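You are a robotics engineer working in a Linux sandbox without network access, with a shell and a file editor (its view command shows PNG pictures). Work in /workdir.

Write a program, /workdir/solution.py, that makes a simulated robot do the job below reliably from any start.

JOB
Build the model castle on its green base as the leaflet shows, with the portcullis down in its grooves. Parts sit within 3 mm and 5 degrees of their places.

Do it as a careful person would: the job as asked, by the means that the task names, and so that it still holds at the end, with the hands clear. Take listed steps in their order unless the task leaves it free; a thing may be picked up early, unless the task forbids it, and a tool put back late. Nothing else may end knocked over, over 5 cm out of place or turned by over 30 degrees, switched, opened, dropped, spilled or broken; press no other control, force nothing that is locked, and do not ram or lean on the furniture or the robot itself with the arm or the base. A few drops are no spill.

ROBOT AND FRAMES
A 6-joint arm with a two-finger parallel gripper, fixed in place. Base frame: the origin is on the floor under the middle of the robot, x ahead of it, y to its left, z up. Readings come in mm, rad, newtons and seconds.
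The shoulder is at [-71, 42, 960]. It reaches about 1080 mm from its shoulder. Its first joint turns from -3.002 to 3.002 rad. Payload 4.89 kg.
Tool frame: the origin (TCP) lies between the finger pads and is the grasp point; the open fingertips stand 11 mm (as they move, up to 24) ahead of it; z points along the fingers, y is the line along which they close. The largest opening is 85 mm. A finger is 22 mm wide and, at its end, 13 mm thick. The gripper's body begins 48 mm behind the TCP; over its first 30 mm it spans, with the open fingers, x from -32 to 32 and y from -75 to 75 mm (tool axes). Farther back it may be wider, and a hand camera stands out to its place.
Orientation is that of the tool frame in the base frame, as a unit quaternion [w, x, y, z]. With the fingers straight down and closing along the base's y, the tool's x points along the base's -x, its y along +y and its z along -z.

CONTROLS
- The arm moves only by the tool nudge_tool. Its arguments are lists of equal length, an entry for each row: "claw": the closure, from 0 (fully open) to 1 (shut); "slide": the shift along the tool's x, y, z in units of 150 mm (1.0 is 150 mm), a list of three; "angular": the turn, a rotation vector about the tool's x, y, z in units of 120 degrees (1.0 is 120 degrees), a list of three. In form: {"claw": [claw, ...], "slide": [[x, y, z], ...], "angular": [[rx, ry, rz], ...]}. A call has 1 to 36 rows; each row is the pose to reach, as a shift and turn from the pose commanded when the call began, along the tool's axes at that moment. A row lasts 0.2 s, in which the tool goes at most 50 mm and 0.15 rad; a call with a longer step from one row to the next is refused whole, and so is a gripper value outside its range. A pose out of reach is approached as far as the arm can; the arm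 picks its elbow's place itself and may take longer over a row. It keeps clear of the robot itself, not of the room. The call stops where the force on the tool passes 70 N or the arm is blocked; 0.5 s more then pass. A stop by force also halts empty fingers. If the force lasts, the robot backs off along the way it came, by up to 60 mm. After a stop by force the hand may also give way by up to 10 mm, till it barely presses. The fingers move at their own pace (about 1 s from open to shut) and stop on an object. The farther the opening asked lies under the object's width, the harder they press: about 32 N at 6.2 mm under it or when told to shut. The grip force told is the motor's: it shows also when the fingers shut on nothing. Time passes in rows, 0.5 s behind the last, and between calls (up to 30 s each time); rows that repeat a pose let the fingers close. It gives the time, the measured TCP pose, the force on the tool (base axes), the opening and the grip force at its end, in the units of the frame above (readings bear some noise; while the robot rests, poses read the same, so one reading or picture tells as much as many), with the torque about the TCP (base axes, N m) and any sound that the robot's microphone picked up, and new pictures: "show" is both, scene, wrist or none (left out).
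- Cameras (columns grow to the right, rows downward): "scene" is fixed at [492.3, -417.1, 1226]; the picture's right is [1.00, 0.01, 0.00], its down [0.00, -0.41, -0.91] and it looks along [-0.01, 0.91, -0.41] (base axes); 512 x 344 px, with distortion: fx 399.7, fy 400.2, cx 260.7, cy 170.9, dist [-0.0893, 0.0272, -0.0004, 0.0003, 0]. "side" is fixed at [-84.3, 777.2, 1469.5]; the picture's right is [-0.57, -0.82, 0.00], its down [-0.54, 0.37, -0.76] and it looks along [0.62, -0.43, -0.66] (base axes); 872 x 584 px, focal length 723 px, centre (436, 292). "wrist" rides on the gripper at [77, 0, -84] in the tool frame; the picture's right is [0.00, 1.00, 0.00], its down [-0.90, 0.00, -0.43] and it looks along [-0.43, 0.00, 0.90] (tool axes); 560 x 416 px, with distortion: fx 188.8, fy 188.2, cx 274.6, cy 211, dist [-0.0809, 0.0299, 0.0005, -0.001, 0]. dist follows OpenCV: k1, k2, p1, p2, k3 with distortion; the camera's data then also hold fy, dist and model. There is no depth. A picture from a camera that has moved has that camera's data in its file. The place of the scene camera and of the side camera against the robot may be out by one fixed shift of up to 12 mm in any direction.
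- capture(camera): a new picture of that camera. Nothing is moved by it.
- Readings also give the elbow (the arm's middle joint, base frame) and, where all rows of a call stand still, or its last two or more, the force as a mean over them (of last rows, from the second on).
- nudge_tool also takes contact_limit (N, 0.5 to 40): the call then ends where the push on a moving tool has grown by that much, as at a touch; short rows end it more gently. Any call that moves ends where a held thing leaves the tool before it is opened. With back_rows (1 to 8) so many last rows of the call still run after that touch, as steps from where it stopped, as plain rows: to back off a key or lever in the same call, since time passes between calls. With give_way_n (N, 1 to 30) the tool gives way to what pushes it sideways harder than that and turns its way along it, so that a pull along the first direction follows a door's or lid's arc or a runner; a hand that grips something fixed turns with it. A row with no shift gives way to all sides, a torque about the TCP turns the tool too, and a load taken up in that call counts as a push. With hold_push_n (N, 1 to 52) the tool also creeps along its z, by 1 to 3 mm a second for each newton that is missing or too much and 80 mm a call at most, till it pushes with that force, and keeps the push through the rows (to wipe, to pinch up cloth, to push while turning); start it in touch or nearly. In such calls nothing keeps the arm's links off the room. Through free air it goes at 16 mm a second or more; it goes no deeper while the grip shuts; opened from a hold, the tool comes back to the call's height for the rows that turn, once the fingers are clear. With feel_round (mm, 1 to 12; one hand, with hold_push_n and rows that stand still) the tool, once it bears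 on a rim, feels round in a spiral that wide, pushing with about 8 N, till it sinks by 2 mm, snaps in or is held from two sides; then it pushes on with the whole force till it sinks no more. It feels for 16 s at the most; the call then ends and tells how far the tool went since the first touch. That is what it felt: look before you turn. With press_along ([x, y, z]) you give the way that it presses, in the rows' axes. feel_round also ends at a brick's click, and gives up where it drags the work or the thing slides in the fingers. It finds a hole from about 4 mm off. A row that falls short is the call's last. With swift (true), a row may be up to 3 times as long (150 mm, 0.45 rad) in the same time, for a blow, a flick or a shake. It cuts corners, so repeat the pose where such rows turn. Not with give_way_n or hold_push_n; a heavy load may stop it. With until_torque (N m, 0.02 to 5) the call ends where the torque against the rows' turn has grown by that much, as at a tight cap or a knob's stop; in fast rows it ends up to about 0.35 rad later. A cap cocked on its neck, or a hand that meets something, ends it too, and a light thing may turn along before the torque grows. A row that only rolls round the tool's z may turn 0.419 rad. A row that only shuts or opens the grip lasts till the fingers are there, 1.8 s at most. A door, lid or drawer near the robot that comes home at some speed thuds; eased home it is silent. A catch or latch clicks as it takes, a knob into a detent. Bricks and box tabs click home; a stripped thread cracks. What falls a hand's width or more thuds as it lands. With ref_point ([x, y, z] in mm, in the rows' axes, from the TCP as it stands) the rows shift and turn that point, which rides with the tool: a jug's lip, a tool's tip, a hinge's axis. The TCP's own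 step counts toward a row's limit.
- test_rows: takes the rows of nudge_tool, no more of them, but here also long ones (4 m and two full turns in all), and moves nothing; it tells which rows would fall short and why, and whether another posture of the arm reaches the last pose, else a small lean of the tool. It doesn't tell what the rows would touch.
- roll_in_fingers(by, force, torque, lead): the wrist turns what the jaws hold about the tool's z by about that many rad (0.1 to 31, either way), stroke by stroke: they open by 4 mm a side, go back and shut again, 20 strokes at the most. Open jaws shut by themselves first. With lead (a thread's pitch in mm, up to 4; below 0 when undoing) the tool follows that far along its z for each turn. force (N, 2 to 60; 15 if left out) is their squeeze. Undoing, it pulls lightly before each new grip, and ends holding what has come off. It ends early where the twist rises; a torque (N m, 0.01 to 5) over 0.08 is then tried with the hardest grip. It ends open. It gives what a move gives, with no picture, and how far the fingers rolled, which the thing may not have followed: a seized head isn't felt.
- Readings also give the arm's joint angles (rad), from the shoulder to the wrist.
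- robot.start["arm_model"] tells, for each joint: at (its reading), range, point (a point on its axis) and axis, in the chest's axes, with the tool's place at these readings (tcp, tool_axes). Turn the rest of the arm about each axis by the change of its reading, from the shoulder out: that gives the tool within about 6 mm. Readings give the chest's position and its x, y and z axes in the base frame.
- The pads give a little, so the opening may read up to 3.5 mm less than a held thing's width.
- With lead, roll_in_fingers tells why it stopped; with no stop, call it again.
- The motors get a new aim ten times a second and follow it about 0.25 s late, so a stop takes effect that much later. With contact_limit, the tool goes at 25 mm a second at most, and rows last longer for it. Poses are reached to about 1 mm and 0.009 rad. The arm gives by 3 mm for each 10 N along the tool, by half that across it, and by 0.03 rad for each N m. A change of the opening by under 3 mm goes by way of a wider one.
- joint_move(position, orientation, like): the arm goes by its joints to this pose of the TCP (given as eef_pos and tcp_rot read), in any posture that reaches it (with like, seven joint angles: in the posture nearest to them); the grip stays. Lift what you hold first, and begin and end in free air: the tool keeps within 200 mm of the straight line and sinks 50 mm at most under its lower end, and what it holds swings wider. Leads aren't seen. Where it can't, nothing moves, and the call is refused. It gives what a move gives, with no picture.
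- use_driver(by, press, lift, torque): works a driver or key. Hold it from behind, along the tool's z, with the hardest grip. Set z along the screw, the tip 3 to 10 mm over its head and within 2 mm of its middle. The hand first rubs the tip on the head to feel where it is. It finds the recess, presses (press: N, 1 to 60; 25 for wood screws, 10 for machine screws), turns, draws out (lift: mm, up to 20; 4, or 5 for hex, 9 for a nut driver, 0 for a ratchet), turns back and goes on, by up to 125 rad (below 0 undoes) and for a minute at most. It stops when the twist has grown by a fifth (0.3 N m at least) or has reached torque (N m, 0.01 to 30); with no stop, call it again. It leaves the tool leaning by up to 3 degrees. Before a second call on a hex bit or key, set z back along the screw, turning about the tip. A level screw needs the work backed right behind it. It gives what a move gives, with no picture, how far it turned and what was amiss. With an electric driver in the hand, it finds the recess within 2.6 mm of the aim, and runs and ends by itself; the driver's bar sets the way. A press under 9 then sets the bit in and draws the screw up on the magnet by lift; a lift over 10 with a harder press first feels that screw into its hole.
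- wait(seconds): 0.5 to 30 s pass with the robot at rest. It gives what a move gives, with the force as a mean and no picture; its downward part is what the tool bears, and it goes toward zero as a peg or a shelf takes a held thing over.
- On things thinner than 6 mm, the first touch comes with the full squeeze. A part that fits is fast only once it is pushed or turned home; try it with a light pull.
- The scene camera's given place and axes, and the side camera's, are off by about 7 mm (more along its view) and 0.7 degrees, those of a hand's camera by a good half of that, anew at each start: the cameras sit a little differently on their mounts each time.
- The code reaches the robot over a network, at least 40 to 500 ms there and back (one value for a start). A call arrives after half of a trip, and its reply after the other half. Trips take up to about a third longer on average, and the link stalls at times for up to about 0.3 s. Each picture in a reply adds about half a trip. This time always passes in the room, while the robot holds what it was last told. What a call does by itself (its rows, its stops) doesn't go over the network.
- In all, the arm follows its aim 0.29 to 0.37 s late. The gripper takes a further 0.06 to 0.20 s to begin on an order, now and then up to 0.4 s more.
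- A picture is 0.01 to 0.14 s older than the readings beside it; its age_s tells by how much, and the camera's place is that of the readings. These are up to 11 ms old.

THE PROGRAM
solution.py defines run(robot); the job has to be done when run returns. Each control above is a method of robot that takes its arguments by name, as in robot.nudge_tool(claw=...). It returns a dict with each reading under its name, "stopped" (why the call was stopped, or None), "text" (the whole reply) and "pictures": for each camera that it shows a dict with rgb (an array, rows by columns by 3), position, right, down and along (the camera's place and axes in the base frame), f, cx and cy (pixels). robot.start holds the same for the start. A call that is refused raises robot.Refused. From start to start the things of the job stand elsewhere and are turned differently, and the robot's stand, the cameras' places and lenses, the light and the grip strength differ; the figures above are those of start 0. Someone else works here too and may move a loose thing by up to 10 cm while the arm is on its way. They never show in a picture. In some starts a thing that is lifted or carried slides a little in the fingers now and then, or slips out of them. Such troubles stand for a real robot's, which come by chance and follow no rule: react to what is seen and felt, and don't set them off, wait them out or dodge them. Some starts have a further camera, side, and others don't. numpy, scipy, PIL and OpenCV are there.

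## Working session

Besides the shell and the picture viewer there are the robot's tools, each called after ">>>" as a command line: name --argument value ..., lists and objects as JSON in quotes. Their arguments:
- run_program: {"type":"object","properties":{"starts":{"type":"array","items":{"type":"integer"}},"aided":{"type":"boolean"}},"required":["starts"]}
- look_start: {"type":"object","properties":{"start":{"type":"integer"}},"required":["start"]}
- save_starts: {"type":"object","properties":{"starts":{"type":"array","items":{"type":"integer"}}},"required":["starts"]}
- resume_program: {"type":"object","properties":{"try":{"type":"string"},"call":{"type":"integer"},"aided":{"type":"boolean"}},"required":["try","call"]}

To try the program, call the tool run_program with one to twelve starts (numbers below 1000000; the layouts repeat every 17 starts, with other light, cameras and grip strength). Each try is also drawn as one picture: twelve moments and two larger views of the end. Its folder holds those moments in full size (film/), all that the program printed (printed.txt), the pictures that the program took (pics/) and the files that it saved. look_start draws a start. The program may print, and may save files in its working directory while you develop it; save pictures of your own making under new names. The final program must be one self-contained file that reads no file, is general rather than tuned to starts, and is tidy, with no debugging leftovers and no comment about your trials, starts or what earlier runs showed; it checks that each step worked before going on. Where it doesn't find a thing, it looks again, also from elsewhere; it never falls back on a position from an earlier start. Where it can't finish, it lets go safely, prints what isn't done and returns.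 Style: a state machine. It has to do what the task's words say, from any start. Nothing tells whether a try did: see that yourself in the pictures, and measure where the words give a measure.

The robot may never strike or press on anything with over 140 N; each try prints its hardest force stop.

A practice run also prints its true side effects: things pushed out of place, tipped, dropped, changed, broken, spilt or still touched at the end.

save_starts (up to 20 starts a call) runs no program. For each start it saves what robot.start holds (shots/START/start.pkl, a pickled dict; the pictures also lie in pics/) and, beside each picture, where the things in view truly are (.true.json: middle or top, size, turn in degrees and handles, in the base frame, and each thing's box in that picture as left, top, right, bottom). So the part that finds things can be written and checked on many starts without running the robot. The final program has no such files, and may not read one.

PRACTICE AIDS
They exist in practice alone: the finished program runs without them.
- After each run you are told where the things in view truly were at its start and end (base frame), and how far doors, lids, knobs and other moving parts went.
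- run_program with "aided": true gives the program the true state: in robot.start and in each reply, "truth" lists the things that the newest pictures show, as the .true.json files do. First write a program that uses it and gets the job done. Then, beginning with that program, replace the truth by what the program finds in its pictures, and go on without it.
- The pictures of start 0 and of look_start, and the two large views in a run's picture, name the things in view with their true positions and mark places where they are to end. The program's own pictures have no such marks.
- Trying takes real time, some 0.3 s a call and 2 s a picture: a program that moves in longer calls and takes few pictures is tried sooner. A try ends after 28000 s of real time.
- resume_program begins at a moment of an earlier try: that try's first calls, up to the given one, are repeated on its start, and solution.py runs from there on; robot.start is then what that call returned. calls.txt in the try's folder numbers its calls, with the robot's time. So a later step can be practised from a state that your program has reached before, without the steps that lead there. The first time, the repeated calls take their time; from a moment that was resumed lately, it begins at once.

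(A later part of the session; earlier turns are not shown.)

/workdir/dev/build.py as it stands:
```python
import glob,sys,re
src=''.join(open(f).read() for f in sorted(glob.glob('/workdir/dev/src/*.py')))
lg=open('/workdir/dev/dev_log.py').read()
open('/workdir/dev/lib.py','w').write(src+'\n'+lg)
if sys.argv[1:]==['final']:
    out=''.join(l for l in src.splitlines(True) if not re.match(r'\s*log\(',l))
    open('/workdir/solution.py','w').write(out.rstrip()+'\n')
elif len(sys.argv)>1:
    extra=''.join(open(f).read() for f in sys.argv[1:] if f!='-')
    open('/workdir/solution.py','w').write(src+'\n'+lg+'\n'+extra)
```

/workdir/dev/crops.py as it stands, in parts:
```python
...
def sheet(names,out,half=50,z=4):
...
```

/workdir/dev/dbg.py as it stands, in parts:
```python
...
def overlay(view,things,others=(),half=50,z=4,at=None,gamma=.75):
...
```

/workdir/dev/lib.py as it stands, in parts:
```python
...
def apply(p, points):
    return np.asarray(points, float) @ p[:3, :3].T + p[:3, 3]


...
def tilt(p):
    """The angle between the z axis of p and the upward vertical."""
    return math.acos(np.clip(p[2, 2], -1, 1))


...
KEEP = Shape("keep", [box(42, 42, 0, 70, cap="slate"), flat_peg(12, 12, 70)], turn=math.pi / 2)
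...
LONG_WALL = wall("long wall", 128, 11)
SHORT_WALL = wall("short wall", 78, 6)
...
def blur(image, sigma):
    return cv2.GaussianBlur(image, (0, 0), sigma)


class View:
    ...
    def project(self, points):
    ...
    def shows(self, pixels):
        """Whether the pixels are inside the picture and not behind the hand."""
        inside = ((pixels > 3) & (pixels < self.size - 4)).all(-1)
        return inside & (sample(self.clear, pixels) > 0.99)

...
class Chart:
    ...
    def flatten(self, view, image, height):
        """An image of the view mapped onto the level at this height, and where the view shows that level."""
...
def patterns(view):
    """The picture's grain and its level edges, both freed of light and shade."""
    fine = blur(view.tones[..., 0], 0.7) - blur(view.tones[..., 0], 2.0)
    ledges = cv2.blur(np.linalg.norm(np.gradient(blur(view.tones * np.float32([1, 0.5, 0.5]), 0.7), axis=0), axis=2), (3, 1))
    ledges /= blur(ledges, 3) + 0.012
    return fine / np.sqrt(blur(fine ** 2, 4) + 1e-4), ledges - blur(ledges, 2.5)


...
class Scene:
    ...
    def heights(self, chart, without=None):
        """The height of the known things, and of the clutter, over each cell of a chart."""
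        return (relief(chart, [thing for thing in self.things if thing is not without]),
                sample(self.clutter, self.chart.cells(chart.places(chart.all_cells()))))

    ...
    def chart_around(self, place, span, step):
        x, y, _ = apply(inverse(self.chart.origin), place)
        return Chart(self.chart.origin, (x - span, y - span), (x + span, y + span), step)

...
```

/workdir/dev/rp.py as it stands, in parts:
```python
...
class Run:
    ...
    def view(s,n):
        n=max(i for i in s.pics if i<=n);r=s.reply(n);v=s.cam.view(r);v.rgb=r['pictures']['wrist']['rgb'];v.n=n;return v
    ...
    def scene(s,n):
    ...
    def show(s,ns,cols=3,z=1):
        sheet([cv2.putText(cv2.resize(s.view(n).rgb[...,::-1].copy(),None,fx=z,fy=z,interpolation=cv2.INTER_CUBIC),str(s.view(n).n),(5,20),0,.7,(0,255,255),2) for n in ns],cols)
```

>>> run_program --starts '[200,201,202,203,204,205,206,207]' --aided true

```text
start 200: the program ran to its end; ended at 752 s after 293 calls; force stops 0; side effects: none; picture: runs/019_start200/film.png
truly, at the start (base frame, mm): castle base middle [540.0, 66.0, 752.0], turned -94.0 degrees; tall tower drum middle [701.0, 388.0, 768.0], turned 166.0 degrees; tall tower drum middle [748.0, 308.0, 768.0], turned -115.0 degrees; tall tower drum middle [884.0, -214.0, 768.0], turned 14.0 degrees; tall tower drum middle [656.0, -134.0, 768.0], turned -117.0 degrees; short tower drum middle [661.0, 314.0, 757.0], turned 10.0 degrees; red cone roof middle [630.0, 251.0, 761.0], turned -92.0 degrees; round battlement middle [456.0, 284.0, 749.0], turned 60.0 degrees; short castle wall middle [543.0, 301.0, 761.0], turned -175.0 degrees; gate pier middle [777.0, 427.0, 767.0], turned 144.0 degrees; short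 tower drum middle [568.0, -221.0, 757.0], turned 35.0 degrees; red cone roof middle [552.0, -150.0, 761.0], turned 145.0 degrees; round battlement middle [467.0, -94.0, 749.0], turned -1.0 degrees; short castle wall middle [557.0, -87.0, 761.0], turned -12.0 degrees; gate pier middle [645.0, -200.0, 767.0], turned -179.0 degrees; long castle wall middle [773.0, 165.0, 761.0], turned -86.0 degrees
truly, at the end (base frame, mm): castle base middle [540.0, 66.0, 752.0], turned -94.0 degrees; tall tower drum middle [485.0, 155.0, 786.0], turned 165.0 degrees; tall tower drum middle [605.0, 147.0, 786.0], turned -130.0 degrees; tall tower drum middle [474.0, -15.0, 786.0], turned 180.0 degrees; tall tower drum middle [594.0, -23.0, 786.0], turned -116.0 degrees; short tower drum middle [661.0, 314.0, 757.0], turned 10.0 degrees; red cone roof middle [630.0, 251.0, 761.0], turned -92.0 degrees; round battlement middle [456.0, 284.0, 749.0], turned 60.0 degrees; short castle wall middle [543.0, 301.0, 761.0], turned -175.0 degrees; gate pier middle [777.0, 427.0, 767.0], turned 144.0 degrees; short tower drum middle [568.0, -221.0, 757.0], turned 35.0 degrees; red cone roof middle [552.0, -150.0, 761.0], turned 145.0 degrees; round battlement middle [467.0, -94.0, 749.0], turned -1.0 degrees; short castle wall middle [557.0, -87.0, 761.0], turned -12.0 degrees; gate pier middle [645.0, -200.0, 767.0], turned -179.0 degrees; long castle wall middle [688.0, 146.0, 756.0], turned -140.0 degrees

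start 201: the program ran to its end; ended at 250 s after 107 calls; force stops 0; side effects: cs tower1 on the floor; picture: runs/019_start201/film.png
truly, at the start (base frame, mm): castle base middle [489.0, 437.0, 752.0], turned -43.0 degrees; tall tower drum middle [496.0, 737.0, 768.0], turned -161.0 degrees; tall tower drum middle [308.0, 488.0, 768.0], turned -3.0 degrees; tall tower drum middle [922.0, 492.0, 768.0], turned -82.0 degrees; tall tower drum middle [817.0, 408.0, 768.0], turned -156.0 degrees; short tower drum middle [487.0, 645.0, 757.0], turned 100.0 degrees; red cone roof middle [363.0, 821.0, 761.0], turned -24.0 degrees; round battlement middle [243.0, 537.0, 749.0], turned 167.0 degrees; short castle wall middle [313.0, 613.0, 761.0], turned 24.0 degrees; gate pier middle [393.0, 725.0, 767.0], turned -139.0 degrees; short tower drum middle [652.0, 350.0, 757.0], turned 24.0 degrees; red cone roof middle [714.0, 401.0, 761.0], turned -105.0 degrees; round battlement middle [554.0, 269.0, 749.0], turned -95.0 degrees; short castle wall middle [655.0, 203.0, 761.0], turned 76.0 degrees; gate pier middle [660.0, 485.0, 767.0], turned -31.0 degrees; long castle wall middle [608.0, 640.0, 761.0], turned -48.0 degrees
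truly, at the end (base frame, mm): castle base middle [489.0, 437.0, 752.0], turned -43.0 degrees; tall tower drum middle [496.0, 737.0, 768.0], turned -161.0 degrees; tall tower drum middle [-27.0, 336.0, 20.0], turned -3.0 degrees; tall tower drum middle [922.0, 492.0, 768.0], turned -82.0 degrees; tall tower drum middle [469.0, 539.0, 786.0], turned -127.0 degrees; short tower drum middle [487.0, 645.0, 757.0], turned 100.0 degrees; red cone roof middle [363.0, 821.0, 761.0], turned -24.0 degrees; round battlement middle [243.0, 537.0, 749.0], turned 167.0 degrees; short castle wall middle [313.0, 613.0, 761.0], turned 24.0 degrees; gate pier middle [393.0, 725.0, 767.0], turned -139.0 degrees; short tower drum middle [652.0, 350.0, 757.0], turned 24.0 degrees; red cone roof middle [714.0, 401.0, 761.0], turned -105.0 degrees; round battlement middle [554.0, 269.0, 749.0], turned -95.0 degrees; short castle wall middle [655.0, 203.0, 761.0], turned 76.0 degrees; gate pier middle [660.0, 485.0, 767.0], turned -31.0 degrees; long castle wall middle [608.0, 640.0, 761.0], turned -48.0 degrees

start 202: the program ran to its end; ended at 499 s after 184 calls; force stops 0; side effects: none; picture: runs/019_start202/film.png
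truly, at the start (base frame, mm): castle base middle [414.0, 428.0, 752.0], turned -45.0 degrees; tall tower drum middle [367.0, 775.0, 768.0], turned 125.0 degrees; tall tower drum middle [326.0, 602.0, 768.0], turned -48.0 degrees; tall tower drum middle [523.0, 313.0, 768.0], turned -148.0 degrees; tall tower drum middle [685.0, 365.0, 768.0], turned 163.0 degrees; short tower drum middle [294.0, 849.0, 757.0], turned -40.0 degrees; red cone roof middle [399.0, 644.0, 761.0], turned 149.0 degrees; round battlement middle [194.0, 569.0, 749.0], turned -138.0 degrees; short castle wall middle [249.0, 635.0, 761.0], turned 29.0 degrees; gate pier middle [223.0, 512.0, 767.0], turned 28.0 degrees; short tower drum middle [620.0, 417.0, 757.0], turned -88.0 degrees; red cone roof middle [588.0, 354.0, 761.0], turned -138.0 degrees; round battlement middle [533.0, 183.0, 749.0], turned 21.0 degrees; short castle wall middle [617.0, 257.0, 761.0], turned 26.0 degrees; gate pier middle [829.0, 469.0, 767.0], turned 105.0 degrees; long castle wall middle [670.0, 475.0, 761.0], turned -56.0 degrees
truly, at the end (base frame, mm): castle base middle [414.0, 428.0, 752.0], turned -45.0 degrees; tall tower drum middle [396.0, 531.0, 786.0], turned 110.0 degrees; tall tower drum middle [311.0, 446.0, 786.0], turned -62.0 degrees; tall tower drum middle [432.0, 325.0, 786.0], turned -131.0 degrees; tall tower drum middle [516.0, 410.0, 786.0], turned 179.0 degrees; short tower drum middle [294.0, 849.0, 757.0], turned -40.0 degrees; red cone roof middle [399.0, 644.0, 761.0], turned 149.0 degrees; round battlement middle [194.0, 569.0, 749.0], turned -138.0 degrees; short castle wall middle [249.0, 635.0, 761.0], turned 29.0 degrees; gate pier middle [223.0, 512.0, 767.0], turned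 28.0 degrees; short tower drum middle [620.0, 417.0, 757.0], turned -88.0 degrees; red cone roof middle [588.0, 354.0, 761.0], turned -138.0 degrees; round battlement middle [533.0, 183.0, 749.0], turned 21.0 degrees; short castle wall middle [617.0, 257.0, 761.0], turned 26.0 degrees; gate pier middle [829.0, 469.0, 767.0], turned 105.0 degrees; long castle wall middle [508.0, 494.0, 763.0], turned -58.0 degrees

start 203: the program ran to its end; ended at 225 s after 65 calls; force stops 0; side effects: none; picture: runs/019_start203/film.png
truly, at the start (base frame, mm): castle base middle [473.0, 493.0, 752.0], turned -47.0 degrees; tall tower drum middle [250.0, 616.0, 768.0], turned 53.0 degrees; tall tower drum middle [403.0, 796.0, 768.0], turned 114.0 degrees; tall tower drum middle [738.0, 563.0, 768.0], turned 14.0 degrees; tall tower drum middle [849.0, 492.0, 768.0], turned -63.0 degrees; short tower drum middle [536.0, 792.0, 757.0], turned -150.0 degrees; red cone roof middle [407.0, 664.0, 761.0], turned 147.0 degrees; round battlement middle [468.0, 731.0, 749.0], turned -115.0 degrees; short castle wall middle [370.0, 708.0, 761.0], turned -146.0 degrees; gate pier middle [314.0, 576.0, 767.0], turned 148.0 degrees; short tower drum middle [781.0, 394.0, 757.0], turned 9.0 degrees; red cone roof middle [702.0, 426.0, 761.0], turned 83.0 degrees; round battlement middle [593.0, 249.0, 749.0], turned -13.0 degrees; short castle wall middle [676.0, 313.0, 761.0], turned 33.0 degrees; gate pier middle [549.0, 330.0, 767.0], turned 68.0 degrees; long castle wall middle [594.0, 695.0, 761.0], turned 117.0 degrees
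truly, at the end (base frame, mm): castle base middle [473.0, 493.0, 752.0], turned -47.0 degrees; tall tower drum middle [250.0, 616.0, 768.0], turned 53.0 degrees; tall tower drum middle [403.0, 796.0, 768.0], turned 114.0 degrees; tall tower drum middle [738.0, 563.0, 768.0], turned 14.0 degrees; tall tower drum middle [849.0, 492.0, 768.0], turned -63.0 degrees; short tower drum middle [536.0, 792.0, 757.0], turned -150.0 degrees; red cone roof middle [407.0, 664.0, 761.0], turned 147.0 degrees; round battlement middle [468.0, 731.0, 749.0], turned -115.0 degrees; short castle wall middle [370.0, 708.0, 761.0], turned -146.0 degrees; gate pier middle [314.0, 576.0, 767.0], turned 148.0 degrees; short tower drum middle [781.0, 394.0, 757.0], turned 9.0 degrees; red cone roof middle [702.0, 426.0, 761.0], turned 83.0 degrees; round battlement middle [593.0, 249.0, 749.0], turned -13.0 degrees; short castle wall middle [676.0, 313.0, 761.0], turned 33.0 degrees; gate pier middle [549.0, 330.0, 767.0], turned 68.0 degrees; long castle wall middle [594.0, 695.0, 761.0], turned 117.0 degrees

start 204: the program ran to its end; ended at 150 s after 52 calls; force stops 0; side effects: none; picture: runs/019_start204/film.png
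truly, at the start (base frame, mm): castle base middle [484.0, 357.0, 752.0], turned -45.0 degrees; tall tower drum middle [426.0, 617.0, 768.0], turned 33.0 degrees; tall tower drum middle [485.0, 646.0, 768.0], turned 38.0 degrees; tall tower drum middle [748.0, 376.0, 768.0], turned -28.0 degrees; tall tower drum middle [865.0, 380.0, 768.0], turned -141.0 degrees; short tower drum middle [393.0, 702.0, 757.0], turned 90.0 degrees; red cone roof middle [427.0, 527.0, 761.0], turned 54.0 degrees; round battlement middle [258.0, 478.0, 749.0], turned 45.0 degrees; short castle wall middle [361.0, 564.0, 761.0], turned -163.0 degrees; gate pier middle [510.0, 573.0, 767.0], turned 31.0 degrees; short tower drum middle [740.0, 274.0, 757.0], turned -39.0 degrees; red cone roof middle [681.0, 330.0, 761.0], turned -146.0 degrees; round battlement middle [565.0, 198.0, 749.0], turned -162.0 degrees; short castle wall middle [693.0, 190.0, 761.0], turned 54.0 degrees; gate pier middle [662.0, 240.0, 767.0], turned -34.0 degrees; long castle wall middle [600.0, 588.0, 761.0], turned 138.0 degrees
truly, at the end (base frame, mm): castle base middle [484.0, 357.0, 752.0], turned -45.0 degrees; tall tower drum middle [426.0, 617.0, 768.0], turned 33.0 degrees; tall tower drum middle [485.0, 646.0, 768.0], turned 38.0 degrees; tall tower drum middle [748.0, 376.0, 768.0], turned -28.0 degrees; tall tower drum middle [865.0, 380.0, 768.0], turned -141.0 degrees; short tower drum middle [393.0, 702.0, 757.0], turned 90.0 degrees; red cone roof middle [427.0, 527.0, 761.0], turned 54.0 degrees; round battlement middle [258.0, 478.0, 749.0], turned 45.0 degrees; short castle wall middle [361.0, 564.0, 761.0], turned -163.0 degrees; gate pier middle [510.0, 573.0, 767.0], turned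 31.0 degrees; short tower drum middle [740.0, 274.0, 757.0], turned -39.0 degrees; red cone roof middle [681.0, 330.0, 761.0], turned -146.0 degrees; round battlement middle [565.0, 198.0, 749.0], turned -162.0 degrees; short castle wall middle [693.0, 190.0, 761.0], turned 54.0 degrees; gate pier middle [662.0, 240.0, 767.0], turned -34.0 degrees; long castle wall middle [600.0, 588.0, 761.0], turned 138.0 degrees

start 205: the program ran to its end; ended at 156 s after 53 calls; force stops 0; side effects: none; picture: runs/019_start205/film.png
truly, at the start (base frame, mm): castle base middle [478.0, 424.0, 752.0], turned -45.0 degrees; tall tower drum middle [364.0, 682.0, 768.0], turned -68.0 degrees; tall tower drum middle [429.0, 605.0, 768.0], turned 176.0 degrees; tall tower drum middle [605.0, 321.0, 768.0], turned 144.0 degrees; tall tower drum middle [553.0, 266.0, 768.0], turned 173.0 degrees; short tower drum middle [466.0, 682.0, 757.0], turned 21.0 degrees; red cone roof middle [300.0, 495.0, 761.0], turned 107.0 degrees; round battlement middle [265.0, 586.0, 749.0], turned -99.0 degrees; short castle wall middle [334.0, 825.0, 761.0], turned 130.0 degrees; gate pier middle [509.0, 799.0, 767.0], turned -115.0 degrees; short tower drum middle [758.0, 385.0, 757.0], turned 38.0 degrees; red cone roof middle [714.0, 513.0, 761.0], turned -44.0 degrees; round battlement middle [599.0, 185.0, 749.0], turned -54.0 degrees; short castle wall middle [677.0, 257.0, 761.0], turned 36.0 degrees; gate pier middle [693.0, 418.0, 767.0], turned 43.0 degrees; long castle wall middle [588.0, 678.0, 761.0], turned -53.0 degrees
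truly, at the end (base frame, mm): castle base middle [478.0, 424.0, 752.0], turned -45.0 degrees; tall tower drum middle [364.0, 682.0, 768.0], turned -68.0 degrees; tall tower drum middle [429.0, 605.0, 768.0], turned 176.0 degrees; tall tower drum middle [605.0, 321.0, 768.0], turned 144.0 degrees; tall tower drum middle [553.0, 266.0, 768.0], turned 173.0 degrees; short tower drum middle [466.0, 682.0, 757.0], turned 21.0 degrees; red cone roof middle [300.0, 495.0, 761.0], turned 107.0 degrees; round battlement middle [265.0, 586.0, 749.0], turned -99.0 degrees; short castle wall middle [334.0, 825.0, 761.0], turned 130.0 degrees; gate pier middle [509.0, 799.0, 767.0], turned -115.0 degrees; short tower drum middle [758.0, 385.0, 757.0], turned 38.0 degrees; red cone roof middle [714.0, 513.0, 761.0], turned -44.0 degrees; round battlement middle [599.0, 185.0, 749.0], turned -54.0 degrees; short castle wall middle [677.0, 257.0, 761.0], turned 36.0 degrees; gate pier middle [693.0, 418.0, 767.0], turned 43.0 degrees; long castle wall middle [588.0, 678.0, 761.0], turned -53.0 degrees

start 206: the program ran to its end; ended at 895 s after 344 calls; force stops 0; side effects: none; picture: runs/019_start206/film.png
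truly, at the start (base frame, mm): castle base middle [514.0, 302.0, 752.0], turned -44.0 degrees; tall tower drum middle [452.0, 638.0, 768.0], turned 44.0 degrees; tall tower drum middle [591.0, 582.0, 768.0], turned -123.0 degrees; tall tower drum middle [799.0, 382.0, 768.0], turned -91.0 degrees; tall tower drum middle [847.0, 288.0, 768.0], turned 31.0 degrees; short tower drum middle [357.0, 380.0, 757.0], turned -142.0 degrees; red cone roof middle [505.0, 593.0, 761.0], turned 141.0 degrees; round battlement middle [278.0, 453.0, 749.0], turned -167.0 degrees; short castle wall middle [339.0, 522.0, 761.0], turned -129.0 degrees; gate pier middle [543.0, 694.0, 767.0], turned -170.0 degrees; short tower drum middle [639.0, 421.0, 757.0], turned 70.0 degrees; red cone roof middle [792.0, 225.0, 761.0], turned -121.0 degrees; round battlement middle [629.0, 168.0, 749.0], turned 84.0 degrees; short castle wall middle [654.0, 93.0, 761.0], turned 56.0 degrees; gate pier middle [961.0, 400.0, 767.0], turned 50.0 degrees; long castle wall middle [731.0, 476.0, 761.0], turned 129.0 degrees
truly, at the end (base frame, mm): castle base middle [514.0, 302.0, 752.0], turned -44.0 degrees; tall tower drum middle [494.0, 405.0, 786.0], turned 14.0 degrees; tall tower drum middle [616.0, 287.0, 786.0], turned -138.0 degrees; tall tower drum middle [410.0, 318.0, 786.0], turned -47.0 degrees; tall tower drum middle [533.0, 200.0, 786.0], turned -151.0 degrees; short tower drum middle [357.0, 380.0, 757.0], turned -142.0 degrees; red cone roof middle [505.0, 593.0, 761.0], turned 141.0 degrees; round battlement middle [278.0, 453.0, 749.0], turned -167.0 degrees; short castle wall middle [339.0, 522.0, 761.0], turned -129.0 degrees; gate pier middle [543.0, 694.0, 767.0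], turned -170.0 degrees; short tower drum middle [642.0, 428.0, 757.0], turned 75.0 degrees; red cone roof middle [792.0, 225.0, 761.0], turned -121.0 degrees; round battlement middle [629.0, 168.0, 749.0], turned 84.0 degrees; short castle wall middle [654.0, 93.0, 761.0], turned 56.0 degrees; gate pier middle [961.0, 400.0, 767.0], turned 50.0 degrees; long castle wall middle [607.0, 385.0, 747.0], turned -32.0 degrees

start 207: the program ran to its end; ended at 1053 s after 376 calls; force stops 0; side effects: none; picture: runs/019_start207/film.png
truly, at the start (base frame, mm): castle base middle [441.0, 452.0, 752.0], turned -48.0 degrees; tall tower drum middle [359.0, 828.0, 768.0], turned -52.0 degrees; tall tower drum middle [434.0, 693.0, 768.0], turned 119.0 degrees; tall tower drum middle [668.0, 513.0, 768.0], turned -63.0 degrees; tall tower drum middle [742.0, 485.0, 768.0], turned -47.0 degrees; short tower drum middle [371.0, 629.0, 757.0], turned 160.0 degrees; red cone roof middle [449.0, 804.0, 761.0], turned 131.0 degrees; round battlement middle [198.0, 595.0, 749.0], turned -16.0 degrees; short castle wall middle [263.0, 685.0, 761.0], turned -141.0 degrees; gate pier middle [282.0, 532.0, 767.0], turned 111.0 degrees; short tower drum middle [774.0, 430.0, 757.0], turned -51.0 degrees; red cone roof middle [574.0, 548.0, 761.0], turned 50.0 degrees; round battlement middle [636.0, 365.0, 749.0], turned -114.0 degrees; short castle wall middle [600.0, 260.0, 761.0], turned -94.0 degrees; gate pier middle [559.0, 334.0, 767.0], turned 135.0 degrees; long castle wall middle [511.0, 640.0, 761.0], turned -166.0 degrees
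truly, at the end (base frame, mm): castle base middle [441.0, 452.0, 752.0], turned -48.0 degrees; tall tower drum middle [429.0, 555.0, 786.0], turned -66.0 degrees; tall tower drum middle [542.0, 428.0, 786.0], turned 87.0 degrees; tall tower drum middle [452.0, 349.0, 786.0], turned -11.0 degrees; tall tower drum middle [339.0, 475.0, 786.0], turned 13.0 degrees; short tower drum middle [371.0, 629.0, 757.0], turned 160.0 degrees; red cone roof middle [449.0, 804.0, 761.0], turned 131.0 degrees; round battlement middle [198.0, 595.0, 749.0], turned -16.0 degrees; short castle wall middle [384.0, 515.0, 779.0], turned -138.0 degrees; gate pier middle [282.0, 532.0, 767.0], turned 111.0 degrees; short tower drum middle [774.0, 430.0, 757.0], turned -51.0 degrees; red cone roof middle [645.0, 602.0, 761.0], turned 107.0 degrees; round battlement middle [636.0, 365.0, 749.0], turned -114.0 degrees; short castle wall middle [394.0, 478.0, 765.0], turned -129.0 degrees; gate pier middle [559.0, 334.0, 767.0], turned 135.0 degrees; long castle wall middle [486.0, 492.0, 779.0], turned 132.0 degrees
```

```bash
cd /workdir/dev; python3 build.py -; for d in ../runs/019_*; do echo == ${d##*/}; grep -n "STRESS\|SEARCH\|search \[(\|detour\|inf \|Error\|no grasp\|NOTE off\|TRUTH" $d/out.txt | cut -d: -f2- | cut -c1-110 | tr '\n' '|' | sed 's/  */ /g'; echo; done
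```

```text
== 019_start200
 STRESS drop keep from [88. 88. 54.]|[45] 142s SEARCH keep| STRESS lying keep [0. 1. 0.] [ 80. 159. 21.]| errand [ 75. 121. 21.] cost 27.2 open 51 lean 38 NOTE detour|[69] 211s SEARCH keep| STRESS drop tall drum from [-252. 189. 29.]|[114] 313s SEARCH tall drum| STRESS drop tall drum from [92. 70. 56.]|[166] 442s SEARCH tall drum| search [] TRUTH tall tower drum [ 1. -0. 0.] tilt 90| STRESS lying tall drum [0. 1. 0.] [ 64. 173. 20.]| TRUTH tall tower drum [ 1. -0. 0.] tilt 90| TRUTH tall tower drum [1. 0. 0.] tilt 90| errand [ 43. 153. 20.] cost 24.7 open 62 lean 45 NOTE detour|[237] 618s SEARCH tall drum| STRESS drop long wall from [-64. 138. 54.]|[286] 732s SEARCH long wall| search [('long wall', 1)] TRUTH long castle wall [145. 155. -5.] tilt 90|[293] 752s SEARCH long wall| STRESS FAIL long wall I could not find a missing part|
== 019_start201
[100] 232s SEARCH tall drum| search [('tall drum', 1)] TRUTH tall tower drum [-221. -488. -766.] tilt 90|[107] 250s SEARCH tall drum| STRESS FAIL tall drum I could not find a missing part|
== 019_start202
 STRESS drop keep from [-49. 86. 50.]|[48] 152s SEARCH keep| STRESS lying keep [0. 0. 1.] [-49. 86. 56.]| STRESS drop long wall from [10. 87. 93.]|[178] 481s SEARCH long wall| search [('long wall', 1)] TRUTH long castle wall [-245. 90. 2.] tilt 85|[184] 499s SEARCH long wall| STRESS FAIL long wall I could not find a missing part|
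== 019_start203
 STRESS drop keep from [13. 82. 57.]|[45] 147s SEARCH keep| STRESS lying keep [0. 1. 0.] [ 21. 143. 21.]| errand [ 18. 104. 21.] cost inf open 0 lean 180 |[51] 166s SEARCH keep| STRESS lying keep [0. 1. 0.] [ 21. 143. 21.]| errand [ 18. 104. 21.] cost inf open 0 lean 180 |[58] 195s SEARCH keep| STRESS lying keep [0. 1. 0.] [ 21. 143. 21.]| errand [ 18. 104. 21.] cost inf open 0 lean 180 | STRESS FAIL keep there is no way to take hold of the keep|
== 019_start204
 STRESS drop keep from [ 2. 30. 52.]|[46] 133s SEARCH keep| search [('keep', 1)] |[52] 150s SEARCH keep| STRESS FAIL keep I could not find a missing part|
== 019_start205
 STRESS drop keep from [77. 83. 53.]|[47] 138s SEARCH keep| search [('keep', 1)] |[53] 156s SEARCH keep| STRESS FAIL keep I could not find a missing part|
== 019_start206
 STRESS drop tall drum from [109. 72. 55.]|[95] 239s SEARCH tall drum| search [] TRUTH tall tower drum [-0. -1. 0.] tilt 90| STRESS lying tall drum [0. 1. 0.] [ 75. 237. 20.]| TRUTH tall tower drum [-0. -1. 0.] tilt 90| TRUTH tall tower drum [-0. -1. 0.] tilt 90| errand [ 50. 223. 20.] cost 44.3 open 79 lean 0 NOTE detour|[172] 411s SEARCH tall drum| search [] TRUTH tall tower drum [-0. 0. 0.] tilt 90| STRESS lying tall drum [0. 1. 0.] [ 96. 146. 20.]| errand [ 68. 146. 20.] cost 24.1 open 62 lean 45 NOTE detour|[196] 466s SEARCH tall drum| STRESS drop tall drum from [91. 76. 99.]|[218] 518s SEARCH tall drum| search [] TRUTH tall tower drum [-0. -0. 0.] tilt 90| STRESS lying tall drum [0. 1. 0.] [108. 146. 20.]| errand [108. 117. 20.] cost 25.0 open 62 lean 38 NOTE detour|[241] 578s SEARCH tall drum| no grasp stopped in row 1: the force on the tool changed by as much as was asked; the commanded pose now lie|[280] 664s SEARCH long wall| STRESS drop long wall from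 [-3. 88. 95.]|[301] 725s SEARCH long wall| search [] TRUTH long castle wall [0. 0. 0.] tilt 90| STRESS lying long wall [0. 1. 0.] [ 10. 124. 7.]| errand [ 14. 103. 7.] cost 57.1 open 51 lean 38 NOTE detour| no grasp stopped in row 2: the force on the tool changed by as much as was asked; the commanded pose now lie|[311] 764s SEARCH long wall| search [] TRUTH long castle wall [0. 0. 0.] tilt 90| STRESS lying long wall [0. 1. 0.] [ 10. 124. 7.]| errand [ 14. 103. 7.] cost 61.1 open 51 lean 38 NOTE detour| no grasp stopped in row 2: the force on the tool changed by as much as was asked; the commanded pose now lie|[322] 808s SEARCH long wall| search [] TRUTH long castle wall [0. 0. 0.] tilt 90| STRESS lying long wall [0. 1. 0.] [ 10. 124. 7.]| errand [ 14. 104. 7.] cost 65.1 open 51 lean 38 NOTE detour| no grasp stopped in row 2: the force on the tool changed by as much as was asked; the commanded pose now lie|[333] 852s SEARCH long wall| search [] TRUTH long castle wall [-0. 0. 0.] tilt 90| STRESS lying long wall [0. 1. 0.] [ 10. 124. 7.]| errand [ 14. 103. 7.] cost 69.1 open 51 lean 38 NOTE detour| no grasp stopped in row 2: the force on the tool changed by as much as was asked; the commanded pose now lie|[344] 895s SEARCH long wall| STRESS FAIL long wall I could not find a missing part|
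== 019_start207
 STRESS drop keep from [12. 84. 56.]|[45] 137s SEARCH keep| STRESS lying keep [0. 1. 0.] [ 2. 162. 21.]| errand [ 8. 124. 21.] cost 41.4 open 64 lean 0 NOTE detour|[67] 200s SEARCH keep| STRESS lying keep [0. 1. 0.] [ 0. 162. 21.]| errand [-38. 166. 21.] cost 23.5 open 64 lean 45 NOTE detour|[91] 258s SEARCH keep| STRESS drop tall drum from [-53. 86. 49.]|[134] 361s SEARCH tall drum| search [] TRUTH tall tower drum [ 0. -0. 0.] tilt 90| STRESS lying tall drum [0. 1. 0.] [-53. 158. 20.]| TRUTH tall tower drum [ 0. -0. 0.] tilt 90| TRUTH tall tower drum [ 0. -0. 0.] tilt 90| TRUTH tall tower drum [ 0. -0. 0.] tilt 90| errand [-53. 130. 20.] cost 44.5 open 66 lean 0 NOTE detour|[221] 591s SEARCH tall drum| search [] TRUTH tall tower drum [0. 0. 0.] tilt 90| STRESS lying tall drum [0. 1. 0.] [ 41. 152. 20.]| errand [ 66. 138. 20.] cost 24.1 open 62 lean 45 NOTE detour|[243] 645s SEARCH tall drum| STRESS drop short wall from [-10. -3. 121.]|[325] 827s SEARCH short wall| search [] TRUTH short castle wall [0. 0. 1.] tilt 90| STRESS lying short wall [0. 1. 0.] [-53. -18. 25.]| TRUTH short castle wall [3. 0. 1.] tilt 90| errand [-74. -22. 25.] cost inf open 0 lean 180 |[356] 930s SEARCH short wall| search [] TRUTH short castle wall [ 0. -0. 1.] tilt 90| STRESS lying short wall [0. 1. 0.] [-51. -17. 25.]| errand [-72. -20. 25.] cost inf open 0 lean 180 |[362] 950s SEARCH short wall| search [] TRUTH short castle wall [ 0. -0. 1.] tilt 90| STRESS lying short wall [0. 1. 0.] [-51. -17. 25.]| errand [-72. -20. 25.] cost inf open 0 lean 180 |[369] 1001s SEARCH short wall| search [] TRUTH short castle wall [ 0. -0. 1.] tilt 90| STRESS lying short wall [0. 1. 0.] [-51. -17. 25.]| errand [-72. -20. 25.] cost inf open 0 lean 180 | STRESS FAIL short wall there is no way to take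 hold of the short wall|
```

```bash
cd /workdir/dev; tail -22 ../runs/019_start201/out.txt | cut -c1-160; python3 - <<'E'
from rp import *
R=Run('019_start201')
for n in range(88,102):
    k,kw,r=R.calls[n]; print(n,k,len(kw.get('claw',[])),round(r['time'],1),np.round(r['eef_pos']),r['grip_width'],r['grasp_force'],np.round(r['ft_force'],1),(r['stopped'] or '')[:80],r.get('sound'))
R.show([n for n in R.pics if 86<=n<=103][:6],3,0.8)
E
```

```text
  press [ 0.7 -0.4  0.1] [-0.3  1.2  0. ] stop
[81] 197s RELEASE tall drum
  castle 0.85 [-0.1 -0.3] -0.2
  
  placed tall drum 0.89 [ 0.5 -0.2 -0.9] 0.7
[85] 203s PLAN tall drum
  errand [-166.  -87.    0.] cost 5.3 open 62 lean 0 
[85] 203s APPROACH tall drum
  follow 0.87 0.5 0.1 col 0.92 bare 0.0
[86] 209s GRASP tall drum
  follow 0.85 0.3 0.7 col 0.92 bare 0.0
  closed 39.9 40 [0.3 0.3 0.1] [ 0.6 -0.2  1. ]
  gripped 0.79 [-0.2  0.1  0. ] 0.0
[96] 221s LIFT tall drum
  in hand 0.79 [ 0.1 -0.1  0.1] [ 0.2  0.8 -0. ] 45.0 like 0.92 0.14
[97] 223s CARRY tall drum
  dropped tall drum [  86. -101.   48.]
[100] 232s SEARCH tall drum
  search [('tall drum', 1)] TRUTH tall tower drum [-221. -488. -766.] tilt 90
[107] 250s SEARCH tall drum
  STRESS FAIL tall drum I could not find a missing part
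cpu 79 calls 107
88 nudge_tool 1 211.5 [309. 489. 824.] 62.2 0.1 [-0.2 -0.4 -0.6]  None
89 nudge_tool 1 212.4 [308. 488. 820.] 62.2 0.0 [ 0.  -0.3  0. ]  None
90 nudge_tool 1 214.4 [308. 488. 786.] 62.2 0.1 [ 0.4  0.5 -0.6]  None
91 nudge_tool 3 215.7 [308. 488. 786.] 62.2 0.0 [ 0.   0.1 -0.3]  None
92 nudge_tool 1 216.7 [308. 487. 784.] 62.2 0.0 [ 0.4 -1.2 -0.5]  None
93 nudge_tool 1 217.6 [308. 489. 785.] 62.2 0.2 [ 1.3  0.8 -0.3]  None
94 nudge_tool 1 218.4 [308. 488. 784.] 62.2 0.0 [ 0.2  0.7 -0.2]  None
95 nudge_tool 2 220.1 [308. 488. 784.] 39.9 45.1 [ 0.6 -0.2  1. ]  None
96 nudge_tool 3 221.3 [308. 488. 784.] 39.9 44.3 [-0.1 -0.2  1. ]  None
97 nudge_tool 3 223.3 [308. 488. 804.] 39.9 45.0 [ 0.2 -0.7 -1.4]  None
98 nudge_tool 1 224.8 [307. 488. 811.] 39.9 44.8 [ 0.2 -0.2 -0.8]  None
99 nudge_tool 21 231.2 [393. 386. 832.] 0.1 36.3 [ 0.2 -0.9 -0.6] stopped in row 7: the held thing left the tool; the commanded pose is now the me None
100 nudge_tool 2 232.3 [393. 386. 832.] 0.1 35.5 [-0.1  0.5  0.9]  None
101 nudge_tool 2 234.7 [393. 386. 832.] 84.9 0.1 [-1.3  0.2  0. ]  None
```

View /workdir/v/a.png

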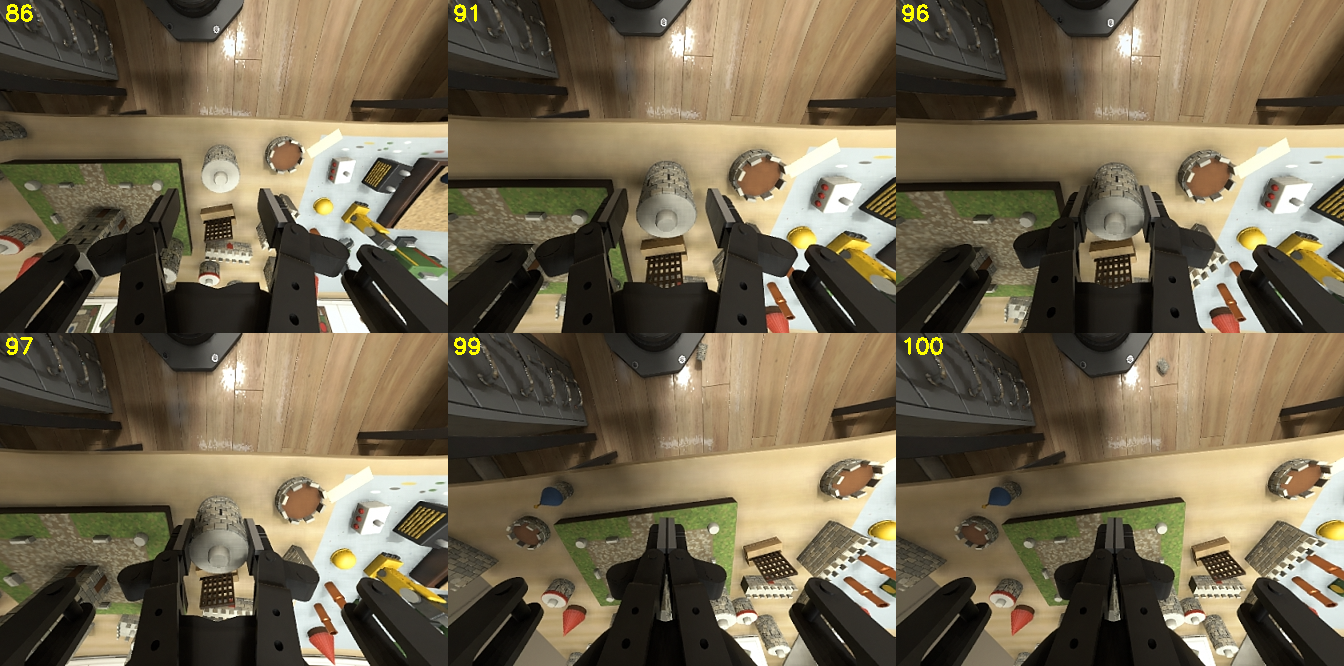

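```bash
cd /workdir/dev; python3 - <<'E'
from rp import *
ims=[]
for name,at in (('019_start200',(-90,140)),('019_start202',(20,113)),('019_start203',(21,143)),('019_start204',(2,30)),('019_start205',(77,83)),('019_start206',(10,124))):
    R=Run(name); ns=[n for n in R.pics if n<=R.snaps[-1]['n']][-5:] if name[-1]!='6' else [n for n in R.pics if n<=322][-5:]
    S=R.scene(ns[-1]); print(name,ns)
    V=sorted([R.view(n) for n in ns],key=lambda v:-v.shows(v.project(apply(S.base.pose,[(at[0]+a,at[1]+b,20) for a in range(-60,61,15) for b in range(-40,41,20)]))).sum())
    for v in V[:2]: ims.append(overlay(v,[],half=80,z=2,at=apply(S.base.pose,(*at,15))))
sheet(ims,4)
E
```

```text
019_start200 [289, 290, 291, 292, 293]
019_start202 [180, 181, 182, 183, 184]
019_start203 [61, 62, 63, 64, 65]
019_start204 [48, 49, 50, 51, 52]
019_start205 [49, 50, 51, 52, 53]
019_start206 [315, 316, 317, 318, 319]
```

View /workdir/v/a.png

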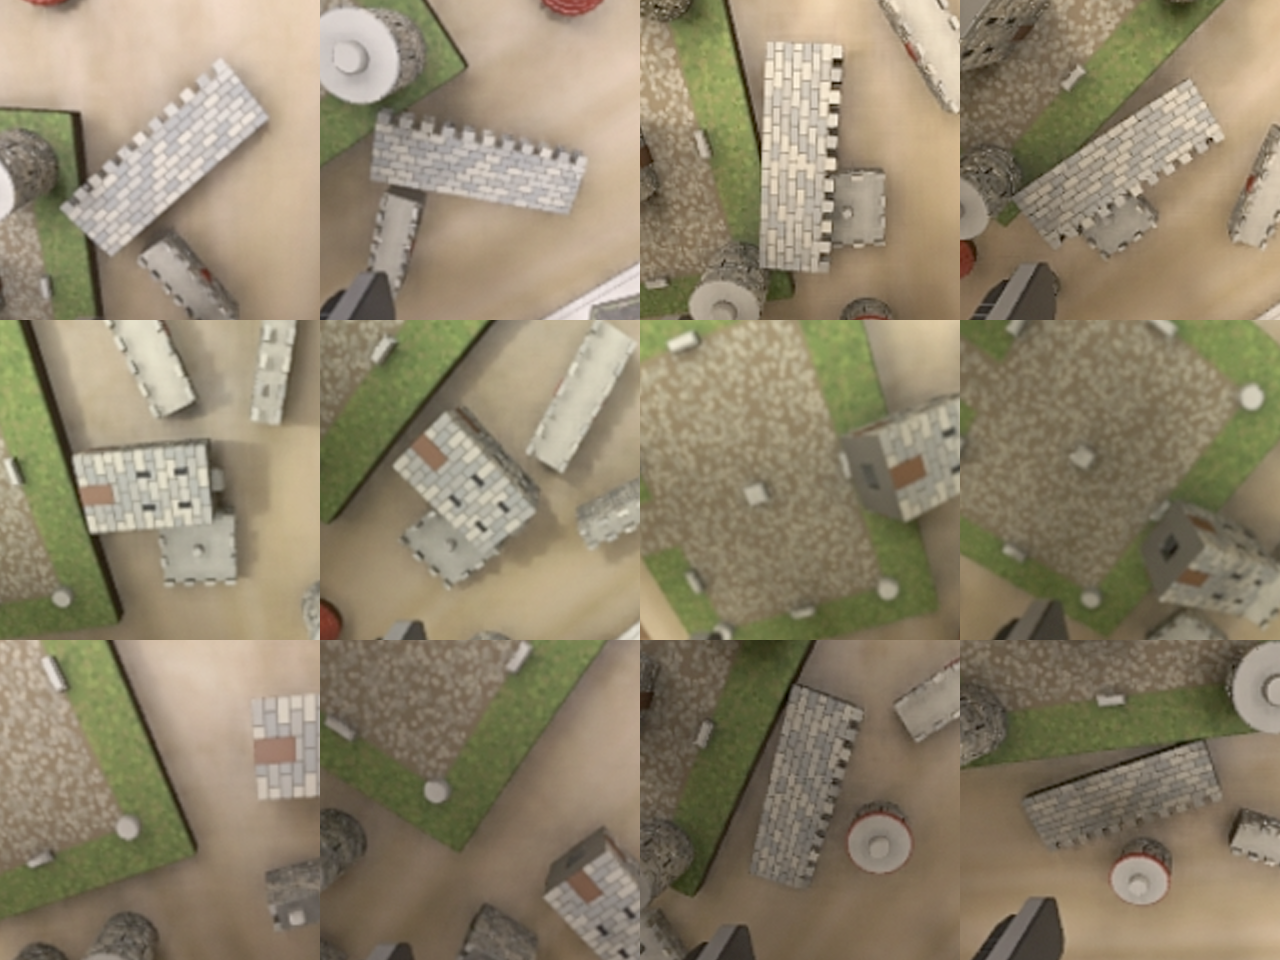

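```bash
cd /workdir/dev; cat > t57.py <<'E'
from rp import *
import time
def surface_points(chart, views):
    grains=[patterns(v)[0] for v in views]; heights=np.arange(0,100,2.0); A=[]
    for height in heights:
        maps=[chart.flatten(v,g,height) for v,g in zip(views,grains)]
        total,power,count=(sum(g**k*shown for g,shown in maps) for k in (1,2,0))
        A.append(blur(total**2-power,2.5)/blur(np.maximum(count-1,1)*power+1,2.5))
    A=np.array(A); return A.max(0),heights[A.argmax(0)]
CASES=(('019_start200',None,LONG_WALL),('019_start202',None,LONG_WALL),('019_start203',None,KEEP),('019_start204',None,KEEP),('019_start205',None,KEEP),('019_start207',331,SHORT_WALL))
def case(name,n,sh):
    R=Run(name); ns=[k for k in R.pics if k<=(n or R.snaps[-1]['n'])][-5:]; S=R.scene(ns[0]); V=[R.view(k) for k in ns]
    S.loose=[t for t in S.loose if t.shape is not sh or tilt(t.pose)<.1 and sh is not KEEP and sh is not LONG_WALL]
    mid=np.mean([v.tool[:3,3] for v in V],0); mid[2]=S.table
    return R,S,V,mid
if __name__=='__main__':
  ims=[]
  for name,n,sh in CASES:
    R,S,V,mid=case(name,n,sh)
    chart=S.chart_around(mid,150,1.5); t0=time.time(); a,h=surface_points(chart,V); print(name,time.time()-t0)
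    im=cv2.applyColorMap(np.uint8(h*2.5),cv2.COLORMAP_TURBO); im[a<0.3]=0
    ims+=[cv2.resize(x[::-1],None,fx=1.6,fy=1.6,interpolation=0) for x in (im,cv2.cvtColor(np.uint8(np.clip(a,0,1)*255),cv2.COLOR_GRAY2BGR))]
  sheet(ims,4)
E
python3 t57.py
```

```text
019_start200 0.6708879470825195
019_start202 0.6046857833862305
019_start203 0.5772299766540527
019_start204 0.58463454246521
019_start205 0.6197843551635742
019_start207 0.6056013107299805
```

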